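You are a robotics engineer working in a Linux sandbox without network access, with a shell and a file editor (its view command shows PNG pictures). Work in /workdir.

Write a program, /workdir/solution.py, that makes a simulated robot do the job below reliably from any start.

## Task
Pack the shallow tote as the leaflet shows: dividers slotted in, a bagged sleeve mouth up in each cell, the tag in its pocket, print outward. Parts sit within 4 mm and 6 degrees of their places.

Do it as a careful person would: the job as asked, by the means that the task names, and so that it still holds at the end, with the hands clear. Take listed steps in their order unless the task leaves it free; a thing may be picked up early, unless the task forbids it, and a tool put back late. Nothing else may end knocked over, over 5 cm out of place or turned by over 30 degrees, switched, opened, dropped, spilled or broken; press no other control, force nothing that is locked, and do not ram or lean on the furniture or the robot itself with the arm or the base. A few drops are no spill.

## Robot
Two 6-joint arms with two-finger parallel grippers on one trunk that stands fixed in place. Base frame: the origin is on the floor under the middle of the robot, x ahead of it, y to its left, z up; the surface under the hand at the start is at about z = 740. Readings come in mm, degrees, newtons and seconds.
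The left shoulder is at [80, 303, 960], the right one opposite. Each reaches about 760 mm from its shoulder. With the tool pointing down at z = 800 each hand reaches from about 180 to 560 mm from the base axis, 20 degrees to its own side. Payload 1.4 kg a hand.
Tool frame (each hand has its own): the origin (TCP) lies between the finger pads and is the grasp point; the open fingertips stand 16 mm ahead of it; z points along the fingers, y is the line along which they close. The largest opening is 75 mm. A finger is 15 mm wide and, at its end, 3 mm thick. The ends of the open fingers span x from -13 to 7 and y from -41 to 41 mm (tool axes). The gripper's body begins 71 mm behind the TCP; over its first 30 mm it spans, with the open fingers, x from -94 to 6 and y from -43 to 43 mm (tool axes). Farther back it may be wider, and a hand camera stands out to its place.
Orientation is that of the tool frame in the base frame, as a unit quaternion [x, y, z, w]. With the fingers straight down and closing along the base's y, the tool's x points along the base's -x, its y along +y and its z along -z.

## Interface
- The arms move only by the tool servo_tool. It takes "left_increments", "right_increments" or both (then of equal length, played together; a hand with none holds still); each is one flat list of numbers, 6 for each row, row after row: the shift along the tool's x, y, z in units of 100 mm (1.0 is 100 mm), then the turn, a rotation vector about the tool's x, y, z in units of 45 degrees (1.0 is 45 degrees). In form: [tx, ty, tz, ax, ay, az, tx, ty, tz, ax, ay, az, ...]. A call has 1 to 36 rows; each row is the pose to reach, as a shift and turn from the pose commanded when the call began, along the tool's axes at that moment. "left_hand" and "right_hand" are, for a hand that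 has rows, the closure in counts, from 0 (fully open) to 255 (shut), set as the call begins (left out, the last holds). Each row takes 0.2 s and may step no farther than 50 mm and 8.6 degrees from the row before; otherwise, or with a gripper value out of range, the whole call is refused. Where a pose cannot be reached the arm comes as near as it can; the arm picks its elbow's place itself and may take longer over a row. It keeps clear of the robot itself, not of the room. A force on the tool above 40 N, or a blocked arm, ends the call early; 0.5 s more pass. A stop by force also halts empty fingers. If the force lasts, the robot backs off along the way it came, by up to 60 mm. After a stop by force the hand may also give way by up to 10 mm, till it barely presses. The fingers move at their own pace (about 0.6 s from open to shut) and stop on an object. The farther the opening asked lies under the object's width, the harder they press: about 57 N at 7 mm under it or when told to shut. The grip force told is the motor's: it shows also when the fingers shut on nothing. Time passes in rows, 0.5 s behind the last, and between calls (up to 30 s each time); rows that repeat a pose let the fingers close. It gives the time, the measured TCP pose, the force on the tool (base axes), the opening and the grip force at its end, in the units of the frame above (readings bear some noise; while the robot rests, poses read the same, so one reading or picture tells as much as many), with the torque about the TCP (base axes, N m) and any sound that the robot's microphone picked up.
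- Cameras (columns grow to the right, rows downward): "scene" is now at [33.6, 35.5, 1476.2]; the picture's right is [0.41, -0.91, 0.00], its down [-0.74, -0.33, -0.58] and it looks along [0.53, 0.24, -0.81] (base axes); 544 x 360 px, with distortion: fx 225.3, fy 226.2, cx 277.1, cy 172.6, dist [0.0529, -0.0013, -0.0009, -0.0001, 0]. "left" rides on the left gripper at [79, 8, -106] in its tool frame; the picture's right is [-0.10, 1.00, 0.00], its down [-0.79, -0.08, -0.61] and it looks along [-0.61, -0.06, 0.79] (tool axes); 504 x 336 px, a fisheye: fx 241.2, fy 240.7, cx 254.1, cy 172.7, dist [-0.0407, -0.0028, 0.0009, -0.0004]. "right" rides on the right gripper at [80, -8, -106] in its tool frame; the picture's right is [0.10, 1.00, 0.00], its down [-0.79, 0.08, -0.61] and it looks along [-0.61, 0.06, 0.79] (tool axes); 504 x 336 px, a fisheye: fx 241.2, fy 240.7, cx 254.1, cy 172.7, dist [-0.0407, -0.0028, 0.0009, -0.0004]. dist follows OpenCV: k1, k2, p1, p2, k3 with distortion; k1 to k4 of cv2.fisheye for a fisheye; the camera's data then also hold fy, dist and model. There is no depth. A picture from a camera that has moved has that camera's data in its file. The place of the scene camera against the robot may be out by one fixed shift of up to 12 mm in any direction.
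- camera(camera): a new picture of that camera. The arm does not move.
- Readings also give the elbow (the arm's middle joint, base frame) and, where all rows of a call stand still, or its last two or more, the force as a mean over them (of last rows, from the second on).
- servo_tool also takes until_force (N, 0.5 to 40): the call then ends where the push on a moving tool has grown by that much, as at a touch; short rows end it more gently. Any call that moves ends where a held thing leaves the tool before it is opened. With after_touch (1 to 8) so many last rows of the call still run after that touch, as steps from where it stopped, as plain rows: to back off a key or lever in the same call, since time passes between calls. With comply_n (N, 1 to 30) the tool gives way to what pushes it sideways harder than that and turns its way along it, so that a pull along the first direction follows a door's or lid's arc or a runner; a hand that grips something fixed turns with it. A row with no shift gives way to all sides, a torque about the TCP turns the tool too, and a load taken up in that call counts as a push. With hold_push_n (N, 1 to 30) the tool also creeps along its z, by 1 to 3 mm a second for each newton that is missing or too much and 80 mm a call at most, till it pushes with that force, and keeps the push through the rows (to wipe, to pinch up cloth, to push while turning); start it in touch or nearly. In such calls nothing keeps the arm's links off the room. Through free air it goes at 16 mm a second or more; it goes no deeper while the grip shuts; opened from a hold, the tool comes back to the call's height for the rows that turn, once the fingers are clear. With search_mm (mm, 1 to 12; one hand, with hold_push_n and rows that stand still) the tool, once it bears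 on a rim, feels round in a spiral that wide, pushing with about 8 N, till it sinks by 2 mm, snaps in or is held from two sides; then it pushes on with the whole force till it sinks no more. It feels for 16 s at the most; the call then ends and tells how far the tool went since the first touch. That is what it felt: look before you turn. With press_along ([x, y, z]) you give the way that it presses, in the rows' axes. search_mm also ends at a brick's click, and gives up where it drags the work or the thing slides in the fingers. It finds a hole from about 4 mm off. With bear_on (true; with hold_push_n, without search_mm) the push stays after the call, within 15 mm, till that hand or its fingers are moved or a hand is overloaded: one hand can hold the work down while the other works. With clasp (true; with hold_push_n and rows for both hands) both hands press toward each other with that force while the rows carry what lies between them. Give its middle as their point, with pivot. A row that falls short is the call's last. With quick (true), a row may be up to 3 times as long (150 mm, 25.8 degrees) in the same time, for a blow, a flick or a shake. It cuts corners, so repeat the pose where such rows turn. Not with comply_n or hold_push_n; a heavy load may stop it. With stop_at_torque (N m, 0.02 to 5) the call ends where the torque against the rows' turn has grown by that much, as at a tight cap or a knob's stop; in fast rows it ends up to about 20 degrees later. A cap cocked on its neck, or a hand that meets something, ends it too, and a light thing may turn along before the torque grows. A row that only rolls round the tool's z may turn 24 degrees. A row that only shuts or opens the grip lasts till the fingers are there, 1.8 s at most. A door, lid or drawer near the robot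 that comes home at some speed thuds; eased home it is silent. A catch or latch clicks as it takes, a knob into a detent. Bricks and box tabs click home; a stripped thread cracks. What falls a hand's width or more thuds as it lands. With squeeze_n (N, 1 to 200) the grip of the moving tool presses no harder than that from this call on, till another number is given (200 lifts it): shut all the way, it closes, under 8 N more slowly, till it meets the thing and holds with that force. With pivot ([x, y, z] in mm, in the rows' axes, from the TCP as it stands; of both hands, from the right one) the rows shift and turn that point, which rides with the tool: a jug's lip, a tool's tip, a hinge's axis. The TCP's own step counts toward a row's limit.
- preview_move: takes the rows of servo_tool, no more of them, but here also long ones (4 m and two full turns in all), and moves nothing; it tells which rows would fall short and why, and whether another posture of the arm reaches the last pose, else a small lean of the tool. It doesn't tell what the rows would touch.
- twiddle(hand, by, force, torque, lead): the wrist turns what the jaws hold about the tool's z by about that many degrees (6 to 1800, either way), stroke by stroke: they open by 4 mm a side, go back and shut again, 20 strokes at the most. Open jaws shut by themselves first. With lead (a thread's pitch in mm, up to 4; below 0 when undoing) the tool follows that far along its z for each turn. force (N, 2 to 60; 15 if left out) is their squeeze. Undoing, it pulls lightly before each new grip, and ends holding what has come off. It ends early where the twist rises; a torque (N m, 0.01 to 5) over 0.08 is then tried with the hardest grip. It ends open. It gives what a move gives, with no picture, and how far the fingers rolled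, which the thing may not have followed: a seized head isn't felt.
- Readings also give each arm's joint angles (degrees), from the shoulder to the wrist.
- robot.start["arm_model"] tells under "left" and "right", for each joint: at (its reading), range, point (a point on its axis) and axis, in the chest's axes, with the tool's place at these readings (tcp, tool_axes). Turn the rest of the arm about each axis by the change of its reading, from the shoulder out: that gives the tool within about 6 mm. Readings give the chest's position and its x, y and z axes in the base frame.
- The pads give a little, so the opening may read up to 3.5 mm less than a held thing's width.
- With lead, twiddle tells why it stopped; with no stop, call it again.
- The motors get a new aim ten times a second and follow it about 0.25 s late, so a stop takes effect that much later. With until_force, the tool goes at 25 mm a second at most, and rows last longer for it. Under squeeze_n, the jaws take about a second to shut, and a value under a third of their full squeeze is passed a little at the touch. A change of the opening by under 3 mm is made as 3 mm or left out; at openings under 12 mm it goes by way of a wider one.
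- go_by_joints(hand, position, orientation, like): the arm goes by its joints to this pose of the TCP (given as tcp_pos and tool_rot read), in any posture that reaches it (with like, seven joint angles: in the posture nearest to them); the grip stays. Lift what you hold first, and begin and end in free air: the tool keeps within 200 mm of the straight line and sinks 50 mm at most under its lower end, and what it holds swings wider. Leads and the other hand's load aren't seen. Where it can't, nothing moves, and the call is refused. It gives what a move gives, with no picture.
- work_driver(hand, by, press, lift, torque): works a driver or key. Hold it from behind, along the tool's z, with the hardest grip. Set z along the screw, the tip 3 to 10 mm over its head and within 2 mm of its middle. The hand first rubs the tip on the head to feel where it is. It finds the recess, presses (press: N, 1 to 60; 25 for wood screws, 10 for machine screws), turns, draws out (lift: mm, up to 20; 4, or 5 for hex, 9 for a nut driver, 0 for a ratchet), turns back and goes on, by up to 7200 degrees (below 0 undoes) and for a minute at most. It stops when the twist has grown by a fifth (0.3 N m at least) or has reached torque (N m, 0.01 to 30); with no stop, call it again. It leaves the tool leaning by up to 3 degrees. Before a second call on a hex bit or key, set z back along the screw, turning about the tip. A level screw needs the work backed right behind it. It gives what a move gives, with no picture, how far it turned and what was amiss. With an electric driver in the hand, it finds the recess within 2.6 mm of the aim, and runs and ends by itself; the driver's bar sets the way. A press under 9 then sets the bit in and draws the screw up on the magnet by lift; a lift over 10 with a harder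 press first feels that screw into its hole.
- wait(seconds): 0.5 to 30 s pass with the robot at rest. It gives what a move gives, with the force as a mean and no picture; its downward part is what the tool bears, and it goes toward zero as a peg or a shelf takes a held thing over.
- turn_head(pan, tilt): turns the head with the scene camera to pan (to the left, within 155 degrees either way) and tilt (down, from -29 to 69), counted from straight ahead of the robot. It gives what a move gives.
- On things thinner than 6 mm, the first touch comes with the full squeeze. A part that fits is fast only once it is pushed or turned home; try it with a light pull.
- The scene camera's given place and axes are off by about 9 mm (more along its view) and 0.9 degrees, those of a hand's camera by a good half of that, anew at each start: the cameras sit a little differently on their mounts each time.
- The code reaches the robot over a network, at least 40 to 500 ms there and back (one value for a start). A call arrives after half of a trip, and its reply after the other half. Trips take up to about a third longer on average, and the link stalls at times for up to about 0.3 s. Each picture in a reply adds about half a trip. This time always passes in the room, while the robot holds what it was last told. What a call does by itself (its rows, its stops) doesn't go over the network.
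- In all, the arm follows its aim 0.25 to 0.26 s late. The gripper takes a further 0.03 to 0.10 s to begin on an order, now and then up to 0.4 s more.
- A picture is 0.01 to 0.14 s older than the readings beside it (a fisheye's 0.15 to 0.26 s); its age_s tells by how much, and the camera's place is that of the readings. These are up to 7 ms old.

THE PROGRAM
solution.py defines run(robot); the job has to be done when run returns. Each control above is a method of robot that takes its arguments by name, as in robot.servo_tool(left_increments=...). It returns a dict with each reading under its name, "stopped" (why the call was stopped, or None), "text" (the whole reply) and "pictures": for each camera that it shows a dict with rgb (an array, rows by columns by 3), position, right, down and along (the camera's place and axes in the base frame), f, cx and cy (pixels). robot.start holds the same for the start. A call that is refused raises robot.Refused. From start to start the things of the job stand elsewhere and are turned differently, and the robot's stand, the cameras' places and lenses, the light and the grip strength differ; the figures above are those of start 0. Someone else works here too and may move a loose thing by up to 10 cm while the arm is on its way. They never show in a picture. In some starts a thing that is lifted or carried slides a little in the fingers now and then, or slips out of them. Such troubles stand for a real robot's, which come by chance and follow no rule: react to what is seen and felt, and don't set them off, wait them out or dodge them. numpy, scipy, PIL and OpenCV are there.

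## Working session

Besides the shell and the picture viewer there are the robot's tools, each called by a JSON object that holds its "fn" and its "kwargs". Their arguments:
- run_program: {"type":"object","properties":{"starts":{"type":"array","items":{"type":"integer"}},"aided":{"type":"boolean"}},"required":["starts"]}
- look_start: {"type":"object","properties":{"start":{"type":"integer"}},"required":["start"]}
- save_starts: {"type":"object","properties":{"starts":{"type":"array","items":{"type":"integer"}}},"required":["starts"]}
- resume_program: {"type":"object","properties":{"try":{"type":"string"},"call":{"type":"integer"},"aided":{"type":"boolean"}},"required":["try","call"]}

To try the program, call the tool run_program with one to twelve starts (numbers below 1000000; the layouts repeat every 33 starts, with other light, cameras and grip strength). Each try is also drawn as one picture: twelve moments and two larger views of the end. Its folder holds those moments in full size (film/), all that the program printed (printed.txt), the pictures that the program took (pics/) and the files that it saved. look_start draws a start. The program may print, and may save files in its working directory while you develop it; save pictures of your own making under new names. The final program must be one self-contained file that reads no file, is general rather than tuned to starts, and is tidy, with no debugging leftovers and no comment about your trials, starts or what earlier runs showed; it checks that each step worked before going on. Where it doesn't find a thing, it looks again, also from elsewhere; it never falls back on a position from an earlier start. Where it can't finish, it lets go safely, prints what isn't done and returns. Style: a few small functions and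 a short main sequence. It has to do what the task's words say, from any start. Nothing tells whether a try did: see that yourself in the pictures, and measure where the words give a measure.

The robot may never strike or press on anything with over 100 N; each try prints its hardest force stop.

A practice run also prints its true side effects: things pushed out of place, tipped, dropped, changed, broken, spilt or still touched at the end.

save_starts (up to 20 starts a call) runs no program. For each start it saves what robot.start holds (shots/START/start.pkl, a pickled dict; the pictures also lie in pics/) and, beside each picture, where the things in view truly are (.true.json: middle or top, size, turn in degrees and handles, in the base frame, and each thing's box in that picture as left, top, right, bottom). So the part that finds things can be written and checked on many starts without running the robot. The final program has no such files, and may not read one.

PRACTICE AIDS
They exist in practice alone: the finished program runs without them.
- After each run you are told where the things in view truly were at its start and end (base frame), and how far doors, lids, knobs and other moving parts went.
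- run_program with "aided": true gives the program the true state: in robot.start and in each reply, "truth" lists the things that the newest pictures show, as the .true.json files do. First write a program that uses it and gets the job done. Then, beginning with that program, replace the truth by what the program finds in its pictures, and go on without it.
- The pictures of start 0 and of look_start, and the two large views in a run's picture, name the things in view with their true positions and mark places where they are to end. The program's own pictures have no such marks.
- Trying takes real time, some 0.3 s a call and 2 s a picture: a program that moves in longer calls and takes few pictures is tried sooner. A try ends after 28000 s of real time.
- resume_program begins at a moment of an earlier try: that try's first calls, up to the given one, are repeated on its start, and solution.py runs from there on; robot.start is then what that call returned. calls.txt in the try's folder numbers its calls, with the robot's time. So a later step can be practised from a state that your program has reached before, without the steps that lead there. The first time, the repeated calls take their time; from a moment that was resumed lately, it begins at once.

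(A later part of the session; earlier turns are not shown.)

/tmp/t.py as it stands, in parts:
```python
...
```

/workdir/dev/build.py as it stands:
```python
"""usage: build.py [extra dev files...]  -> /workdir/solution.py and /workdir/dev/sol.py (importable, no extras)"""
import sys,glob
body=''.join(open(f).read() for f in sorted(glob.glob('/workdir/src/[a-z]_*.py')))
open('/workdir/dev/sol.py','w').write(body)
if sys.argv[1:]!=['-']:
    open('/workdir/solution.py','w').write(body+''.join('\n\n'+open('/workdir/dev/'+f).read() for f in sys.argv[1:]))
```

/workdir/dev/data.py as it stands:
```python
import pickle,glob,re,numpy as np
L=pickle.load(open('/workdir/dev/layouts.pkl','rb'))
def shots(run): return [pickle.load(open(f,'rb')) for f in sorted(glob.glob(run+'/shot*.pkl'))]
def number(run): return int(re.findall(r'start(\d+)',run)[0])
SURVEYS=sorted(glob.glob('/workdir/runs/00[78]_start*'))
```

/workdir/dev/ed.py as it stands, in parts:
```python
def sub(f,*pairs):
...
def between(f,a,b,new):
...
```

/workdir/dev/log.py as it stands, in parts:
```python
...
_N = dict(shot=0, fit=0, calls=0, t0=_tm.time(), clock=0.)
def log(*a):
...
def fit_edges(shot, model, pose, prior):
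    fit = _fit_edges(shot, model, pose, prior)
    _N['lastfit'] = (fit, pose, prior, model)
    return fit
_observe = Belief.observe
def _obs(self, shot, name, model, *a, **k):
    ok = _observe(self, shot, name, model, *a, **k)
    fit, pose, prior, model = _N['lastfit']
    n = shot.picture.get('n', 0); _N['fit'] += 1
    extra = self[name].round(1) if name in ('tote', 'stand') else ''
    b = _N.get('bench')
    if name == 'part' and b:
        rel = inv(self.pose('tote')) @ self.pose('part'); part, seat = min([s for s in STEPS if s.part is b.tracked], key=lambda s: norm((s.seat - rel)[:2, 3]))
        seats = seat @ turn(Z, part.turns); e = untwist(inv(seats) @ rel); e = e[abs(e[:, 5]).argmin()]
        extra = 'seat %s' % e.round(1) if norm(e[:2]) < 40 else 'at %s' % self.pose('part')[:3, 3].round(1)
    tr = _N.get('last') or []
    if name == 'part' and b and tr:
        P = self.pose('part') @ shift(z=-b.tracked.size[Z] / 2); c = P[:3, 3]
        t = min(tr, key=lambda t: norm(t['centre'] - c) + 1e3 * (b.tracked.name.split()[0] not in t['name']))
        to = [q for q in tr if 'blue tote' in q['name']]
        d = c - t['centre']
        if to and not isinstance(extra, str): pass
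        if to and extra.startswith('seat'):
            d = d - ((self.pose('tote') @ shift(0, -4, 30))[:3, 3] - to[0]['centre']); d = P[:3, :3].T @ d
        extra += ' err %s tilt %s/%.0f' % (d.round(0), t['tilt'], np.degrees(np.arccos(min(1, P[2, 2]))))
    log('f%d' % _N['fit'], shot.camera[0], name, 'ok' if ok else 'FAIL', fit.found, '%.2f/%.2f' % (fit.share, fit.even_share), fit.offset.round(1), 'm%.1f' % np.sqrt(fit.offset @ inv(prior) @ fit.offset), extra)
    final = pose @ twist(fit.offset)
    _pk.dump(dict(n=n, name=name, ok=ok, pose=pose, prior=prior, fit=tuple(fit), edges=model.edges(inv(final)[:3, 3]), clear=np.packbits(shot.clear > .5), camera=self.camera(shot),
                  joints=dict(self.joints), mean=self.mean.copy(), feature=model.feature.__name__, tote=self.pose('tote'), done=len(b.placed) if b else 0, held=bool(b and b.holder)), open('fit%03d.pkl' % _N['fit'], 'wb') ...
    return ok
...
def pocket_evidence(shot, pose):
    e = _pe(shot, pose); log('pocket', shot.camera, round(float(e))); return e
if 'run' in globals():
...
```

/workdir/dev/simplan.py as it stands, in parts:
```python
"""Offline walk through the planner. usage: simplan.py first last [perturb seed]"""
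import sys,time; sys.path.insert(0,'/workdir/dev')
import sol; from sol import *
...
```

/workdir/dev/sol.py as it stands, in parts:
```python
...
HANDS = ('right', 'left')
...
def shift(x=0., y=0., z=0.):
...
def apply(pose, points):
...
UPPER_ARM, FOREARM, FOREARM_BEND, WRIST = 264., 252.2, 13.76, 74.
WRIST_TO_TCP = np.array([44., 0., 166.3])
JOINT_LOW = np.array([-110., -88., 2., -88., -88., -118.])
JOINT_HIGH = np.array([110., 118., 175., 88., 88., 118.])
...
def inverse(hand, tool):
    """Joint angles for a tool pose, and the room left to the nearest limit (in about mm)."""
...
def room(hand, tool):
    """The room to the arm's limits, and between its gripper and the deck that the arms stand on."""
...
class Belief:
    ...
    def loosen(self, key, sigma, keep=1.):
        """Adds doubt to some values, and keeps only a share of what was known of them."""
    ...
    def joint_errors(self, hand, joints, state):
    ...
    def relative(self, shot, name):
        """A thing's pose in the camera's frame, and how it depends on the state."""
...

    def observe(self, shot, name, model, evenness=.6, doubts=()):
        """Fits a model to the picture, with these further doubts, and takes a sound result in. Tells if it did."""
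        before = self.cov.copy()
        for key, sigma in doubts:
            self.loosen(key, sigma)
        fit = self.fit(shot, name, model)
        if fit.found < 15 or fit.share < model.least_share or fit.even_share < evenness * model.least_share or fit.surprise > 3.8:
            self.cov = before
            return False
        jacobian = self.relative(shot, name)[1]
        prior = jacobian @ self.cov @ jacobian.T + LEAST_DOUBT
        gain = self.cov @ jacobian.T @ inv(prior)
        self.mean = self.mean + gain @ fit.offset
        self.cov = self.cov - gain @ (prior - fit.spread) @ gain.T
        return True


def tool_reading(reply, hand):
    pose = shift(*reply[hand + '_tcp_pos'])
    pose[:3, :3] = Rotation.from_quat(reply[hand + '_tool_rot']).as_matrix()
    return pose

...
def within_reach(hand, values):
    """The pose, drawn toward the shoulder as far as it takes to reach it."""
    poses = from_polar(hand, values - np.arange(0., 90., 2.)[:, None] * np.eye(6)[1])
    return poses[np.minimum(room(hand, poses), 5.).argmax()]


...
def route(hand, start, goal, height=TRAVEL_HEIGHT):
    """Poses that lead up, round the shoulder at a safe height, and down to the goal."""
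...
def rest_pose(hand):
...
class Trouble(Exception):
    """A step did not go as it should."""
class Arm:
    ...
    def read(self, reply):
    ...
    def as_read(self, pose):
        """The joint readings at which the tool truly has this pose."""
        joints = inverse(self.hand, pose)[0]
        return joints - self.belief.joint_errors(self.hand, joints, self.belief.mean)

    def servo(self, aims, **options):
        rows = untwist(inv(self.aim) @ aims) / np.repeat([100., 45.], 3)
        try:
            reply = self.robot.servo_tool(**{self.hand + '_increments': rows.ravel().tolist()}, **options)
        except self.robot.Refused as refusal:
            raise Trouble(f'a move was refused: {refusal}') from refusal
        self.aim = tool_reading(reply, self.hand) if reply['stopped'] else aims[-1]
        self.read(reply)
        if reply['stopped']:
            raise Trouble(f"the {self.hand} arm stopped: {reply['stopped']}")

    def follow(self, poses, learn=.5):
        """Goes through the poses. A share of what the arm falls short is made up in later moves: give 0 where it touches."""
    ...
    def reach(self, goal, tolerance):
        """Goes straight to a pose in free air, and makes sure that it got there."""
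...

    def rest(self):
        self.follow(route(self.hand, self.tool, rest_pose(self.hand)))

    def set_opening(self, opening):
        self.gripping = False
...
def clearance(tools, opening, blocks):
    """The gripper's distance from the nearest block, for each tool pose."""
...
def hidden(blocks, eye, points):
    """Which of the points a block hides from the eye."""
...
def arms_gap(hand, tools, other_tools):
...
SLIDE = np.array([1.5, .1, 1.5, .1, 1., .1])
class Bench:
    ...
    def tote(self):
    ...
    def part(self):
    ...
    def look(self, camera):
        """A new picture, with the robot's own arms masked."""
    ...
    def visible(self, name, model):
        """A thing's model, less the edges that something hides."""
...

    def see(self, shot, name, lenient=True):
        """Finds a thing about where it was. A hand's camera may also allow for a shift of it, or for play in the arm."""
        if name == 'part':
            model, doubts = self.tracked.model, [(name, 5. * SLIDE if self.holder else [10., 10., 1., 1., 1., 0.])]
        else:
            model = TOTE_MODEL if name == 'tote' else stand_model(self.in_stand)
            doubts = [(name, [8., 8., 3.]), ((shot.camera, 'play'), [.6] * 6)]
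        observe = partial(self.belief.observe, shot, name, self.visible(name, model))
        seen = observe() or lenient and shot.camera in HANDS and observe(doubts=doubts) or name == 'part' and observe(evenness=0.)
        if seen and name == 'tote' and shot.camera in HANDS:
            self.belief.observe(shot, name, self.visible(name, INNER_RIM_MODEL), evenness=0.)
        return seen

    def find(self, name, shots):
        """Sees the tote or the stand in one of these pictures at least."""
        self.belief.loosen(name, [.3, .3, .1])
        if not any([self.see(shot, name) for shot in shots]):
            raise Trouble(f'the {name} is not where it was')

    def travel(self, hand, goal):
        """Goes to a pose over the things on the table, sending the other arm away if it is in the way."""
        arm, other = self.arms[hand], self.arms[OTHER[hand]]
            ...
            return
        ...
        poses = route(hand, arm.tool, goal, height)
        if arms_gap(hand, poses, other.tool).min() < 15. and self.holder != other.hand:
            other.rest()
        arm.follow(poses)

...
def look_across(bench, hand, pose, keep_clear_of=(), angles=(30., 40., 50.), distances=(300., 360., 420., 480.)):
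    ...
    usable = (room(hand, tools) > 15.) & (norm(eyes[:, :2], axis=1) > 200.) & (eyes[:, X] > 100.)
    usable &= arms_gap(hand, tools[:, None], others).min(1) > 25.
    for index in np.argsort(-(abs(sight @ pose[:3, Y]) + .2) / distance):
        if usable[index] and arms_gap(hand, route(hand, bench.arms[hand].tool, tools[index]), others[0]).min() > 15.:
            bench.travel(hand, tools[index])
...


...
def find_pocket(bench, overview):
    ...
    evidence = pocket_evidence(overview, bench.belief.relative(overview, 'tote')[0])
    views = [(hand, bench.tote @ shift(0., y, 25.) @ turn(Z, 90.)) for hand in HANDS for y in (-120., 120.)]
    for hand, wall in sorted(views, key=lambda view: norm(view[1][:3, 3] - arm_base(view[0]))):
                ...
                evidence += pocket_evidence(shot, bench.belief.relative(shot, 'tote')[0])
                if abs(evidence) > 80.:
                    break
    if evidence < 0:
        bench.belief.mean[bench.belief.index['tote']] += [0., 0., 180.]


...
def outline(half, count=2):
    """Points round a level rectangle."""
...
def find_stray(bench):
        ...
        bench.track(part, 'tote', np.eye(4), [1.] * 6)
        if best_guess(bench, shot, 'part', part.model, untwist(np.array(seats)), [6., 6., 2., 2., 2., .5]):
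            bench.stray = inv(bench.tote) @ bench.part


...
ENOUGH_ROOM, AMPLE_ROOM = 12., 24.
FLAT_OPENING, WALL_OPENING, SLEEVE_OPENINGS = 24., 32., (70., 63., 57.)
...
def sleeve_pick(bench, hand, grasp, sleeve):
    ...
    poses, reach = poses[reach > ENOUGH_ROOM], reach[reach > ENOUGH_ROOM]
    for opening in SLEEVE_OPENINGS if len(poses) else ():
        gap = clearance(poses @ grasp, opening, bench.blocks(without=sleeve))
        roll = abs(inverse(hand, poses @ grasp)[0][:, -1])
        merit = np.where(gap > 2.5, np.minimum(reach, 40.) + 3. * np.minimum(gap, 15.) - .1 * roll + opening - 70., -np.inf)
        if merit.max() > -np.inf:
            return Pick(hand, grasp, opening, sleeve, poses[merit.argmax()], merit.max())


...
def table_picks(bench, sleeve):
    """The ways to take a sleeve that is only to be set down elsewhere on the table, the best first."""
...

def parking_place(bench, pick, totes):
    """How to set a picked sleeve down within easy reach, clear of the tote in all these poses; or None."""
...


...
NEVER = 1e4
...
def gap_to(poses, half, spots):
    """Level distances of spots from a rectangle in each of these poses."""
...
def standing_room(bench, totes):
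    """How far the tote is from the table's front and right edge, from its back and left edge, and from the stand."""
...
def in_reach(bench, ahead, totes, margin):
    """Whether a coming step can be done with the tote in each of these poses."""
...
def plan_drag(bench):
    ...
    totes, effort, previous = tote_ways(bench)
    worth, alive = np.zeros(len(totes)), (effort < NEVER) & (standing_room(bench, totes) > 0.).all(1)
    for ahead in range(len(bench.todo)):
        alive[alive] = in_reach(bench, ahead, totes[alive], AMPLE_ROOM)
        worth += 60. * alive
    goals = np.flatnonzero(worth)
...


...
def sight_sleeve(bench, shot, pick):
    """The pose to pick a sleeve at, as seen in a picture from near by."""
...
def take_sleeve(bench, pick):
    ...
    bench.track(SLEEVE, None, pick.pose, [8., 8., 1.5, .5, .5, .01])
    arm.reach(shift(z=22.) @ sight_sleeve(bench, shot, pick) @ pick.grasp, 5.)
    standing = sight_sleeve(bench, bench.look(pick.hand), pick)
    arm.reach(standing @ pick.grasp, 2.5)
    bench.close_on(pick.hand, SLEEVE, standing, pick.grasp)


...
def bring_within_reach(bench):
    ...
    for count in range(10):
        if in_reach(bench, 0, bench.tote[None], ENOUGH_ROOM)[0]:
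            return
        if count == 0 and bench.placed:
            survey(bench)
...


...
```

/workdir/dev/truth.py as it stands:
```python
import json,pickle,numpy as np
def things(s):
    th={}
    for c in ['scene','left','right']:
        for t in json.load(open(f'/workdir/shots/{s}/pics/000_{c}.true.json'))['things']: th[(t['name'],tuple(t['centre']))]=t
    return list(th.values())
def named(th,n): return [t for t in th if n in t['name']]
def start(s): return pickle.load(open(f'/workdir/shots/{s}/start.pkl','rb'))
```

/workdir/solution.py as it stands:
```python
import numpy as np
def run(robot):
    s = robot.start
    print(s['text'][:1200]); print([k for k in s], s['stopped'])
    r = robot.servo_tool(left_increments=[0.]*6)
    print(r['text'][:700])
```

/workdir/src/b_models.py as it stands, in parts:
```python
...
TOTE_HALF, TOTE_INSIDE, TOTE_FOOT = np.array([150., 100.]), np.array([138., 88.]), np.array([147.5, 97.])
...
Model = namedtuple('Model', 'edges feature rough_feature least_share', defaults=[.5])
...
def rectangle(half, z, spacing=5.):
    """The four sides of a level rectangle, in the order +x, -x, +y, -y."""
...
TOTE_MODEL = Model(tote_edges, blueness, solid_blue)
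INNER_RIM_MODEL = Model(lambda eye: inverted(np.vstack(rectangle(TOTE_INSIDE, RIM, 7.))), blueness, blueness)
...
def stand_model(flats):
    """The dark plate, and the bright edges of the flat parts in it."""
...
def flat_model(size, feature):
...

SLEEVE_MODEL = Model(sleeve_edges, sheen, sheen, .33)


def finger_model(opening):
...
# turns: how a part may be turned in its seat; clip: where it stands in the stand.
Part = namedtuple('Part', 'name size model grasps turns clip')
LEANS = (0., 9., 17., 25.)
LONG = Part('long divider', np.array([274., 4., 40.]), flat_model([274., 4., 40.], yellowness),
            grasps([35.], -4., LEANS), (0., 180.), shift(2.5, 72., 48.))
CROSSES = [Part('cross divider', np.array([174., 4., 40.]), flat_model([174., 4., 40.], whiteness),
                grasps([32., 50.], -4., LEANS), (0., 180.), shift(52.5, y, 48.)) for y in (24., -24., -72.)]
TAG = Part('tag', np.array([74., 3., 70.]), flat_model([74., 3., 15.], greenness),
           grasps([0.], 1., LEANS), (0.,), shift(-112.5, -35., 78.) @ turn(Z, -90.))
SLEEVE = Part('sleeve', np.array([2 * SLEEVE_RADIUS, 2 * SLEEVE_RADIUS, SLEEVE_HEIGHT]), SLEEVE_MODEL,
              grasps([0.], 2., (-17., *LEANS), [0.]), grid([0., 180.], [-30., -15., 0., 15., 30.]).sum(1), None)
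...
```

```bash
cd /workdir; cat > /tmp/e.py <<'E'
import sys; sys.path.insert(0,'/workdir/dev')
from ed import *
# arm: short rows, joint limits
sub('d_arm.py',
"""        self.aim = tool_reading(reply, self.hand) if reply['stopped'] else aims[-1]
        self.read(reply)
        if reply['stopped']:
            raise Trouble(f"the {self.hand} arm stopped: {reply['stopped']}")
""",
"""        stopped = reply['stopped'] or next((reply[key] for key in reply if 'out of reach' in key), None)
        self.aim = tool_reading(reply, self.hand) if stopped else aims[-1]
        self.read(reply)
        if stopped:
            raise Trouble(f'the {self.hand} arm stopped: {stopped}')
""",
"""        return joints - self.belief.joint_errors(self.hand, joints, self.belief.mean)
""",
"""        return np.clip(joints - self.belief.joint_errors(self.hand, joints, self.belief.mean), JOINT_LOW + 1.5, JOINT_HIGH - 1.5)
""",
"np.minimum(room(hand, poses), 5.).argmax()","np.minimum(room(hand, poses), 10.).argmax()")
# observe
between('c_vision.py' if 'def observe' in open('/workdir/src/c_vision.py').read() else 'd_arm.py','    def observe(','        jacobian = self.relative(shot, name)[1]','''    def observe(self, shot, name, model, evenness=.6, doubts=()):
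        """Fits a model to the picture and takes a sound result in. Tells if it did.

        The further doubts are allowed for only where they lead to a clearly better fit.
        """
        def worth(fit, most_surprise):
            return fit.found * (fit.share >= model.least_share and fit.even_share >= evenness * model.least_share
                                and fit.found >= 15 and fit.surprise < most_surprise)

        fit = self.fit(shot, name, model)
        found = worth(fit, 3.8)
        if doubts and (fit.share < .85 or not found):
            wider = copy.deepcopy(self)
            for key, sigma in doubts:
                wider.loosen(key, sigma)
            second = wider.fit(shot, name, model)
            if worth(second, 6. if second.share > .8 else 3.8) > 1.15 * found + 4.:
                self.cov, fit, found = wider.cov, second, second.found
        if not found:
            return False
''')
# models of the parts
sub('b_models.py',
"Part = namedtuple('Part', 'name size model grasps turns clip')","Part = namedtuple('Part', 'name size models grasps turns clip')",
"flat_model([274., 4., 40.], yellowness),","[flat_model([274., 4., 40.], yellowness)],",
"flat_model([174., 4., 40.], whiteness),","[flat_model([174., 4., 40.], whiteness)],",
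"flat_model([74., 3., 15.], greenness),","[TAG_TOP_MODEL, flat_model([74., 3., 15.], greenness)],",
"SLEEVE_HEIGHT]), SLEEVE_MODEL,","SLEEVE_HEIGHT]), [SLEEVE_MODEL],",
"SLEEVE_MODEL = Model(sleeve_edges, sheen, sheen, .33)\n","SLEEVE_MODEL = Model(sleeve_edges, sheen, sheen, .33)\nTAG_TOP_MODEL = Model(lambda eye: np.vstack(rectangle([37., 1.5], 0., 2.)), whiteness, whiteness, .6)\n")
between('f_bench.py','    def see(','    def find(','''    def see(self, shot, name, lenient=True):
        """Finds a thing about where it was. A hand's camera may also allow for a shift of it, or for play in the arm."""
        def observe(model, **options):
            return self.belief.observe(shot, name, self.visible(name, model), **options)

        lenient = lenient and shot.camera in HANDS
        if name == 'part':
            doubts = [(name, 5. * SLIDE if self.holder else [10., 10., 1., 1., 1., 0.])] * lenient
            return any(observe(model, doubts=doubts) or observe(model, evenness=0.) for model in self.tracked.models)
        doubts = [(name, [8., 8., 3.]), ((shot.camera, 'play'), [.5] * 6), ((shot.camera, 'offset'), [.4] * 6)] * lenient
        seen = observe(TOTE_MODEL if name == 'tote' else stand_model(self.in_stand), doubts=doubts)
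        if seen and name == 'tote' and shot.camera in HANDS:
            observe(INNER_RIM_MODEL, evenness=0.)
        return seen

''')
sub('f_bench.py',
"""        if arms_gap(hand, poses, other.tool).min() < 15. and self.holder != other.hand:
            other.rest()
""",
"""        gap = arms_gap(hand, poses, other.tool).min()
        if gap < 25. and self.holder != other.hand:
            retreat = route(other.hand, other.tool, rest_pose(other.hand))
            if arms_gap(other.hand, retreat, arm.tool).min() > gap:
                other.follow(retreat)
""")
sub('d_arm.py','''    def rest(self):
        self.follow(route(self.hand, self.tool, rest_pose(self.hand)))

''','')
sub('g_survey.py',"'part', part.model, untwist","'part', part.models[0], untwist",
"for y in (-120., 120.)]","for y in (-140., 140.)]",
"""                if abs(evidence) > 80.:
                    break
""","""                if abs(evidence) > 4.5:
                    break
    if abs(evidence) < 1.:
        raise Trouble("the tote's pocket was not seen")
""",
"arms_gap(hand, route(hand, bench.arms[hand].tool, tools[index]), others[0]).min() > 15.","arms_gap(hand, route(hand, bench.arms[hand].tool, tools[index]), others[0]).min() > 25.",
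"usable &= arms_gap(hand, tools[:, None], others).min(1) > 25.","usable &= arms_gap(hand, tools[:, None], others).min(1) > 30.")
# hidden sleeve, hemmed-in sleeve
sub('i_job.py',
"""    arm.reach(shift(z=22.) @ sight_sleeve(bench, shot, pick) @ pick.grasp, 5.)
    standing = sight_sleeve(bench, bench.look(pick.hand), pick)
""",
"""    standing = sight_sleeve(bench, shot, pick)
    arm.reach(shift(z=22.) @ standing @ pick.grasp, 5.)
    if not hidden(bench.blocks(), apply(arm.tool, HAND_CAMERA), apply(standing, outline([15., 15.]))).all():
        standing = sight_sleeve(bench, bench.look(pick.hand), pick)
""",
"""        if in_reach(bench, 0, bench.tote[None], ENOUGH_ROOM)[0]:
            return
""",
"""        if in_reach(bench, 0, bench.tote[None], ENOUGH_ROOM)[0] and not hemmed_in(bench):
            return
""")
sub('a_geo.py',"WRIST_TO_TCP = np.array([44., 0., 166.3])\n","WRIST_TO_TCP, HAND_CAMERA = np.array([44., 0., 166.3]), np.array([79., 0., -106.])\n")
sub('h_plan.py',
"""    for opening in SLEEVE_OPENINGS if len(poses) else ():
        gap = clearance(poses @ grasp, opening, bench.blocks(without=sleeve))
        roll = abs(inverse(hand, poses @ grasp)[0][:, -1])
        merit = np.where(gap > 2.5, np.minimum(reach, 40.) + 3. * np.minimum(gap, 15.) - .1 * roll + opening - 70., -np.inf)
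""",
"""    for opening in SLEEVE_OPENINGS if len(poses) else ():
        tools, blocks = poses @ grasp, bench.blocks(without=sleeve)
        gap, roll = clearance(tools, opening, blocks), abs(inverse(hand, tools)[0][:, -1])
        unseen = hidden(blocks, sleeve[:3, 3], apply(shift(z=40.) @ tools, [HAND_CAMERA])[:, 0])
        merit = np.minimum(reach, 40.) + 3. * np.minimum(gap, 15.) - .1 * roll - 25. * unseen + opening - 70.
        merit[gap < 2.5] = -np.inf
""",
"""def parking_place(""",
'''def hemmed_in(bench):
    """Whether a sleeve is to be taken from the table next, and the gripper can get at none."""
    wanted = bench.todo[0].part is SLEEVE and not bench.holder and bench.stray is None
    return wanted and bench.loose and not any(table_picks(bench, sleeve) for sleeve in bench.loose)


def parking_place(''',
"""    worth, alive = np.zeros(len(totes)), (effort < NEVER) & (standing_room(bench, totes) > 0.).all(1)
""",
"""    worth, alive = np.zeros(len(totes)), (effort < NEVER) & (standing_room(bench, totes) > 0.).all(1)
    if hemmed_in(bench):
        alive &= gap_to(totes, TOTE_HALF, np.array(bench.loose)[:, :2, 3]).max(1) > 80.
""")
sub('/workdir/dev/log.py',"log('pocket', shot.camera, round(float(e)))","log('pocket', shot.camera, round(float(e), 1))",
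"""    _N['lastfit'] = (fit, pose, prior, model)
""","""    _N.setdefault('fits', []).append((fit, pose, prior, model))
""",
"""    ok = _observe(self, shot, name, model, *a, **k)
    fit, pose, prior, model = _N['lastfit']
""","""    _N['fits'] = []; cov = self.cov
    ok = _observe(self, shot, name, model, *a, **k)
    fs = _N['fits']; wide = len(fs) > 1 and (not ok or fs[1][0].found > 1.15 * fs[0][0].found + 4 or fs[0][0].share < model.least_share or fs[0][0].surprise > 3.8)
    fit, pose, prior, model = fs[int(wide)]
""",
"'ok' if ok else 'FAIL', fit.found,","('ok' if ok else 'FAIL') + (' W(%d)' % fs[0][0].found if wide else ''), fit.found,")
E
python /tmp/e.py; python dev/build.py log.py; python -m pyflakes dev/sol.py 2>/dev/null; grep -n "\.model\b" src/*.py dev/simplan.py dev/t_sleeve.py; cat dev/simplan.py | head -70
```

```text
"""Offline walk through the planner. usage: simplan.py first last [perturb seed]"""
import sys,time; sys.path.insert(0,'/workdir/dev')
import sol; from sol import *
import truth; from data import L
np.set_printoptions(precision=0,suppress=True,linewidth=200)
import pickle; BACKS=pickle.load(open("/workdir/dev/backs.pkl","rb"))
class R: pass
OUT=[]
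def make(s,rng=None):
    r=R(); r.start=truth.start(s); b=Bench(r); l=L[s]
    b.belief.reset('tote',l['tote'],[1,1,1]); b.belief.reset('stand',l['stand'],[1,1,1]); b.loose=[upright_sleeve(p) for p in l['sleeves']]
    c=apply(b.tote,outline(TOTE_HALF))[:,0]; near=min(c.min(),apply(b.belief.pose('stand'),outline(STAND_HALF))[:,0].min(),min(p[0,3] for p in b.loose)-24)
    b.sleeves_hand='left' if l['stand'][1]<l['tote'][1] else 'right'; ys=[p[1,3] for p in b.loose]+list(apply(b.belief.pose('stand'),outline(STAND_HALF))[:,1]); mid=(min(ys)+max(ys))/2
    b.bounds=np.array([[max([f for f in (140,185,232,280,330) if f<near+4]),mid-560],[max(c.max(),BACKS[s]-25),mid+560]])
    if rng is not None:
        for _ in range(200):
            t=np.array(l['tote'])+rng.uniform(-1,1,3)*[70,70,12]; T=on_table(t)
            if standing_room(b,T).min()>-12 and gap_to(T,TOTE_HALF,np.array(b.loose)[:,:2,3]).min()>30: b.belief.reset('tote',t,[1,1,1]); break
    return b
def park(b,spots,totes):
  for spot in spots:
    for pick in table_picks(b,spot):
        place=parking_place(b,pick,totes)
        if place:
            b.loose=[p for p in b.loose if p is not spot]+[place.sleeve]; return f'P{pick.hand[0]}{np.degrees(np.arccos(-pick.grasp[0,0])):.0f}'
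  raise Trouble('no parking '+' '.join(OUT)+str([(p[:2,3].round(),len(table_picks(b,p))) for p in spots]))
def walk(b,rng):
    out=OUT; out.clear()
    when=rng.integers(0,26) if sys.argv[3:] else -1
    while b.todo:
        if len(b.placed)==when:
            for _ in range(200):
                t=b.belief['tote']+rng.uniform(-1,1,3)*[70,70,12]; T=on_table(t)
                if standing_room(b,T).min()>-12 and (not b.loose or gap_to(T,TOTE_HALF,np.array(b.loose)[:,:2,3]).min()>30): b.belief.reset('tote',t,[1,1,1]); out.append('!'); break
        for k in range(12):
            if in_reach(b,0,b.tote[None],ENOUGH_ROOM)[0]: break
            d=plan_drag(b); hit=sleeves_in_the_way(b,d.whole_path).any(0)
            if hit.any(): out.append(park(b,[p for p,h in zip(b.loose,hit) if h],d.whole_path))
            else:
                e=d.totes[-1]; t=np.r_[e[:2,3],angle_of(*e[:2,0])]; old=b.belief['tote']; b.belief.reset('tote',t+rng.normal(size=3)*[3,3,1.5],[1,1,1])
                out.append(f'D{d.hand[0]}{len(d.totes)}({t[0]-old[0]:.0f},{t[1]-old[1]:.0f},{wrap(t[2]-old[2]):.0f})')
        else: raise Trouble('drag loop '+' '.join(out))
        if b.todo[0].part is SLEEVE:
            p=direct_pick(b)
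            if not p:
                out.append('R'+park(b,next_sleeves(b),b.tote[None])); p=direct_pick(b)
                if not p: raise Trouble('no pick '+' '.join(out))
            b.loose=[q for q in b.loose if q is not p.sleeve]; out.append('s' if p.hand=='left' else 'S')
        else: out.append('f' if ranked_ways(b)[0].hand=='right' else 'F')
        st=b.todo.pop(0); b.placed.append(st); b.in_stand=[p for p in b.in_stand if p is not st.part]
    return ' '.join(out)
if __name__=='__main__':
    for s in range(int(sys.argv[1]),int(sys.argv[2])):
        rng=np.random.default_rng(s+100*int((sys.argv[3:] or [0])[0])); t0=time.time(); b=make(s,rng if sys.argv[3:] else None)
        try: o=walk(b,rng)
        except Trouble as t: o=f'FAIL at {len(b.placed)}: {t} tote {b.belief["tote"]} loose {[p[:2,3].round().tolist() for p in b.loose]}'
        print(s,o,'%.0fs'%(time.time()-t0),flush=True)
```

```bash
cd /workdir; timeout 550 python dev/t_fit.py sheen,yellowness,whiteness,inner 500
```

```text
inner FAIL FAIL  155 | inner FAIL ok  4 | inner ok ok  258 | inner ok ok moved 1 | sheen FAIL FAIL  14 | sheen FAIL FAIL moved 2 | sheen FAIL ok  2 | sheen FAIL ok better 2 | sheen ok ok  174 | whiteness FAIL FAIL  240 | whiteness FAIL ok  14 | whiteness FAIL ok better 1 | whiteness ok FAIL  2 | whiteness ok ok  29 | yellowness FAIL FAIL  29 | yellowness FAIL ok  4 | yellowness ok ok  17 | 13s
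```

```bash
cd /workdir; sed -i 's/if in_reach(b,0,b.tote\[None\],ENOUGH_ROOM)\[0\]: break/if in_reach(b,0,b.tote[None],ENOUGH_ROOM)[0] and not hemmed_in(b): break/' dev/simplan.py; (timeout 560 python dev/simplan.py 0 17 1 > /tmp/sp1.txt 2>&1 & timeout 560 python dev/simplan.py 17 33 1 > /tmp/sp2.txt 2>&1; wait); cat /tmp/sp1.txt /tmp/sp2.txt | awk '{print $1, ($2=="FAIL"? $0 : NF-2), $NF}' | tr '\n' ';' | cut -c1-2500; python /tmp/t.py 2>&1 | tail -12 | cut -c1-200
```

```text
0 16 2s;1 14 0s;2 20 4s;3 16 2s;4 15 1s;5 16 2s;6 15 2s;7 18 4s;8 15 1s;9 16 3s;10 17 3s;11 18 2s;12 14 1s;13 17 2s;14 20 5s;15 15 0s;16 17 3s;17 14 1s;18 16 2s;19 14 1s;20 18 4s;21 16 1s;22 20 3s;23 16 2s;24 17 3s;25 14 1s;26 15 1s;27 17 1s;28 15 2s;29 14 1s;30 16 1s;31 16 2s;32 18 3s;
0 S 1 1 [ 288. -504.  733.  696.] w 1200.0 front 280.0 sleeve y 224.0 586.0 missed 0
12 S 1 1 [ 236. -462.  643.  746.] w 1208.0 front 232.0 sleeve y 306.0 661.0 missed 0
14 S 1 1 [ 268. -600.  673.  606.] w 1206.0 front 330.0 sleeve y -47.0 461.0 missed 0
19 S 1 1 [ 168. -504.  579.  696.] w 1200.0 front 185.0 sleeve y 129.0 600.0 missed 0 | 2 S 1 1 [ 340. -554.  753.  642.] w 1196.0 front 330.0 sleeve y 246.0 533.0 missed 0
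22 S 1 1 [ 270. -518.  681.  680.] w 1198.0 front 232.0 sleeve y 166.0 528.0 missed 0
23 S 1 1 [ 184. -516.  589.  688.] w 1204.0 front 185.0 sleeve y 307.0 636.0 missed 0 | 27 S 1 1 [ 292. -550.  661.  652.] w 1202.0 front 280.0 sleeve y 277.0 588.0 missed 0 | 32 S 1 1 [ 336. -542.  7
4 S 1 1 [ 172. -472.  579.  736.] w 1208.0 front 185.0 sleeve y 120.0 579.0 missed 0
8 S 1 1 [ 182. -508.  587.  690.] w 1198.0 front 185.0 sleeve y 60.0 605.0 missed 0
```

```bash
cd /workdir; python dev/build.py log.py; wc -l solution.py; python -c "import ast;ast.parse(open('solution.py').read())"; grep -c hemmed_in solution.py; ls runs | tail -3
```

```text
1796 solution.py
3
019_start57
019_start64
020_start43
```

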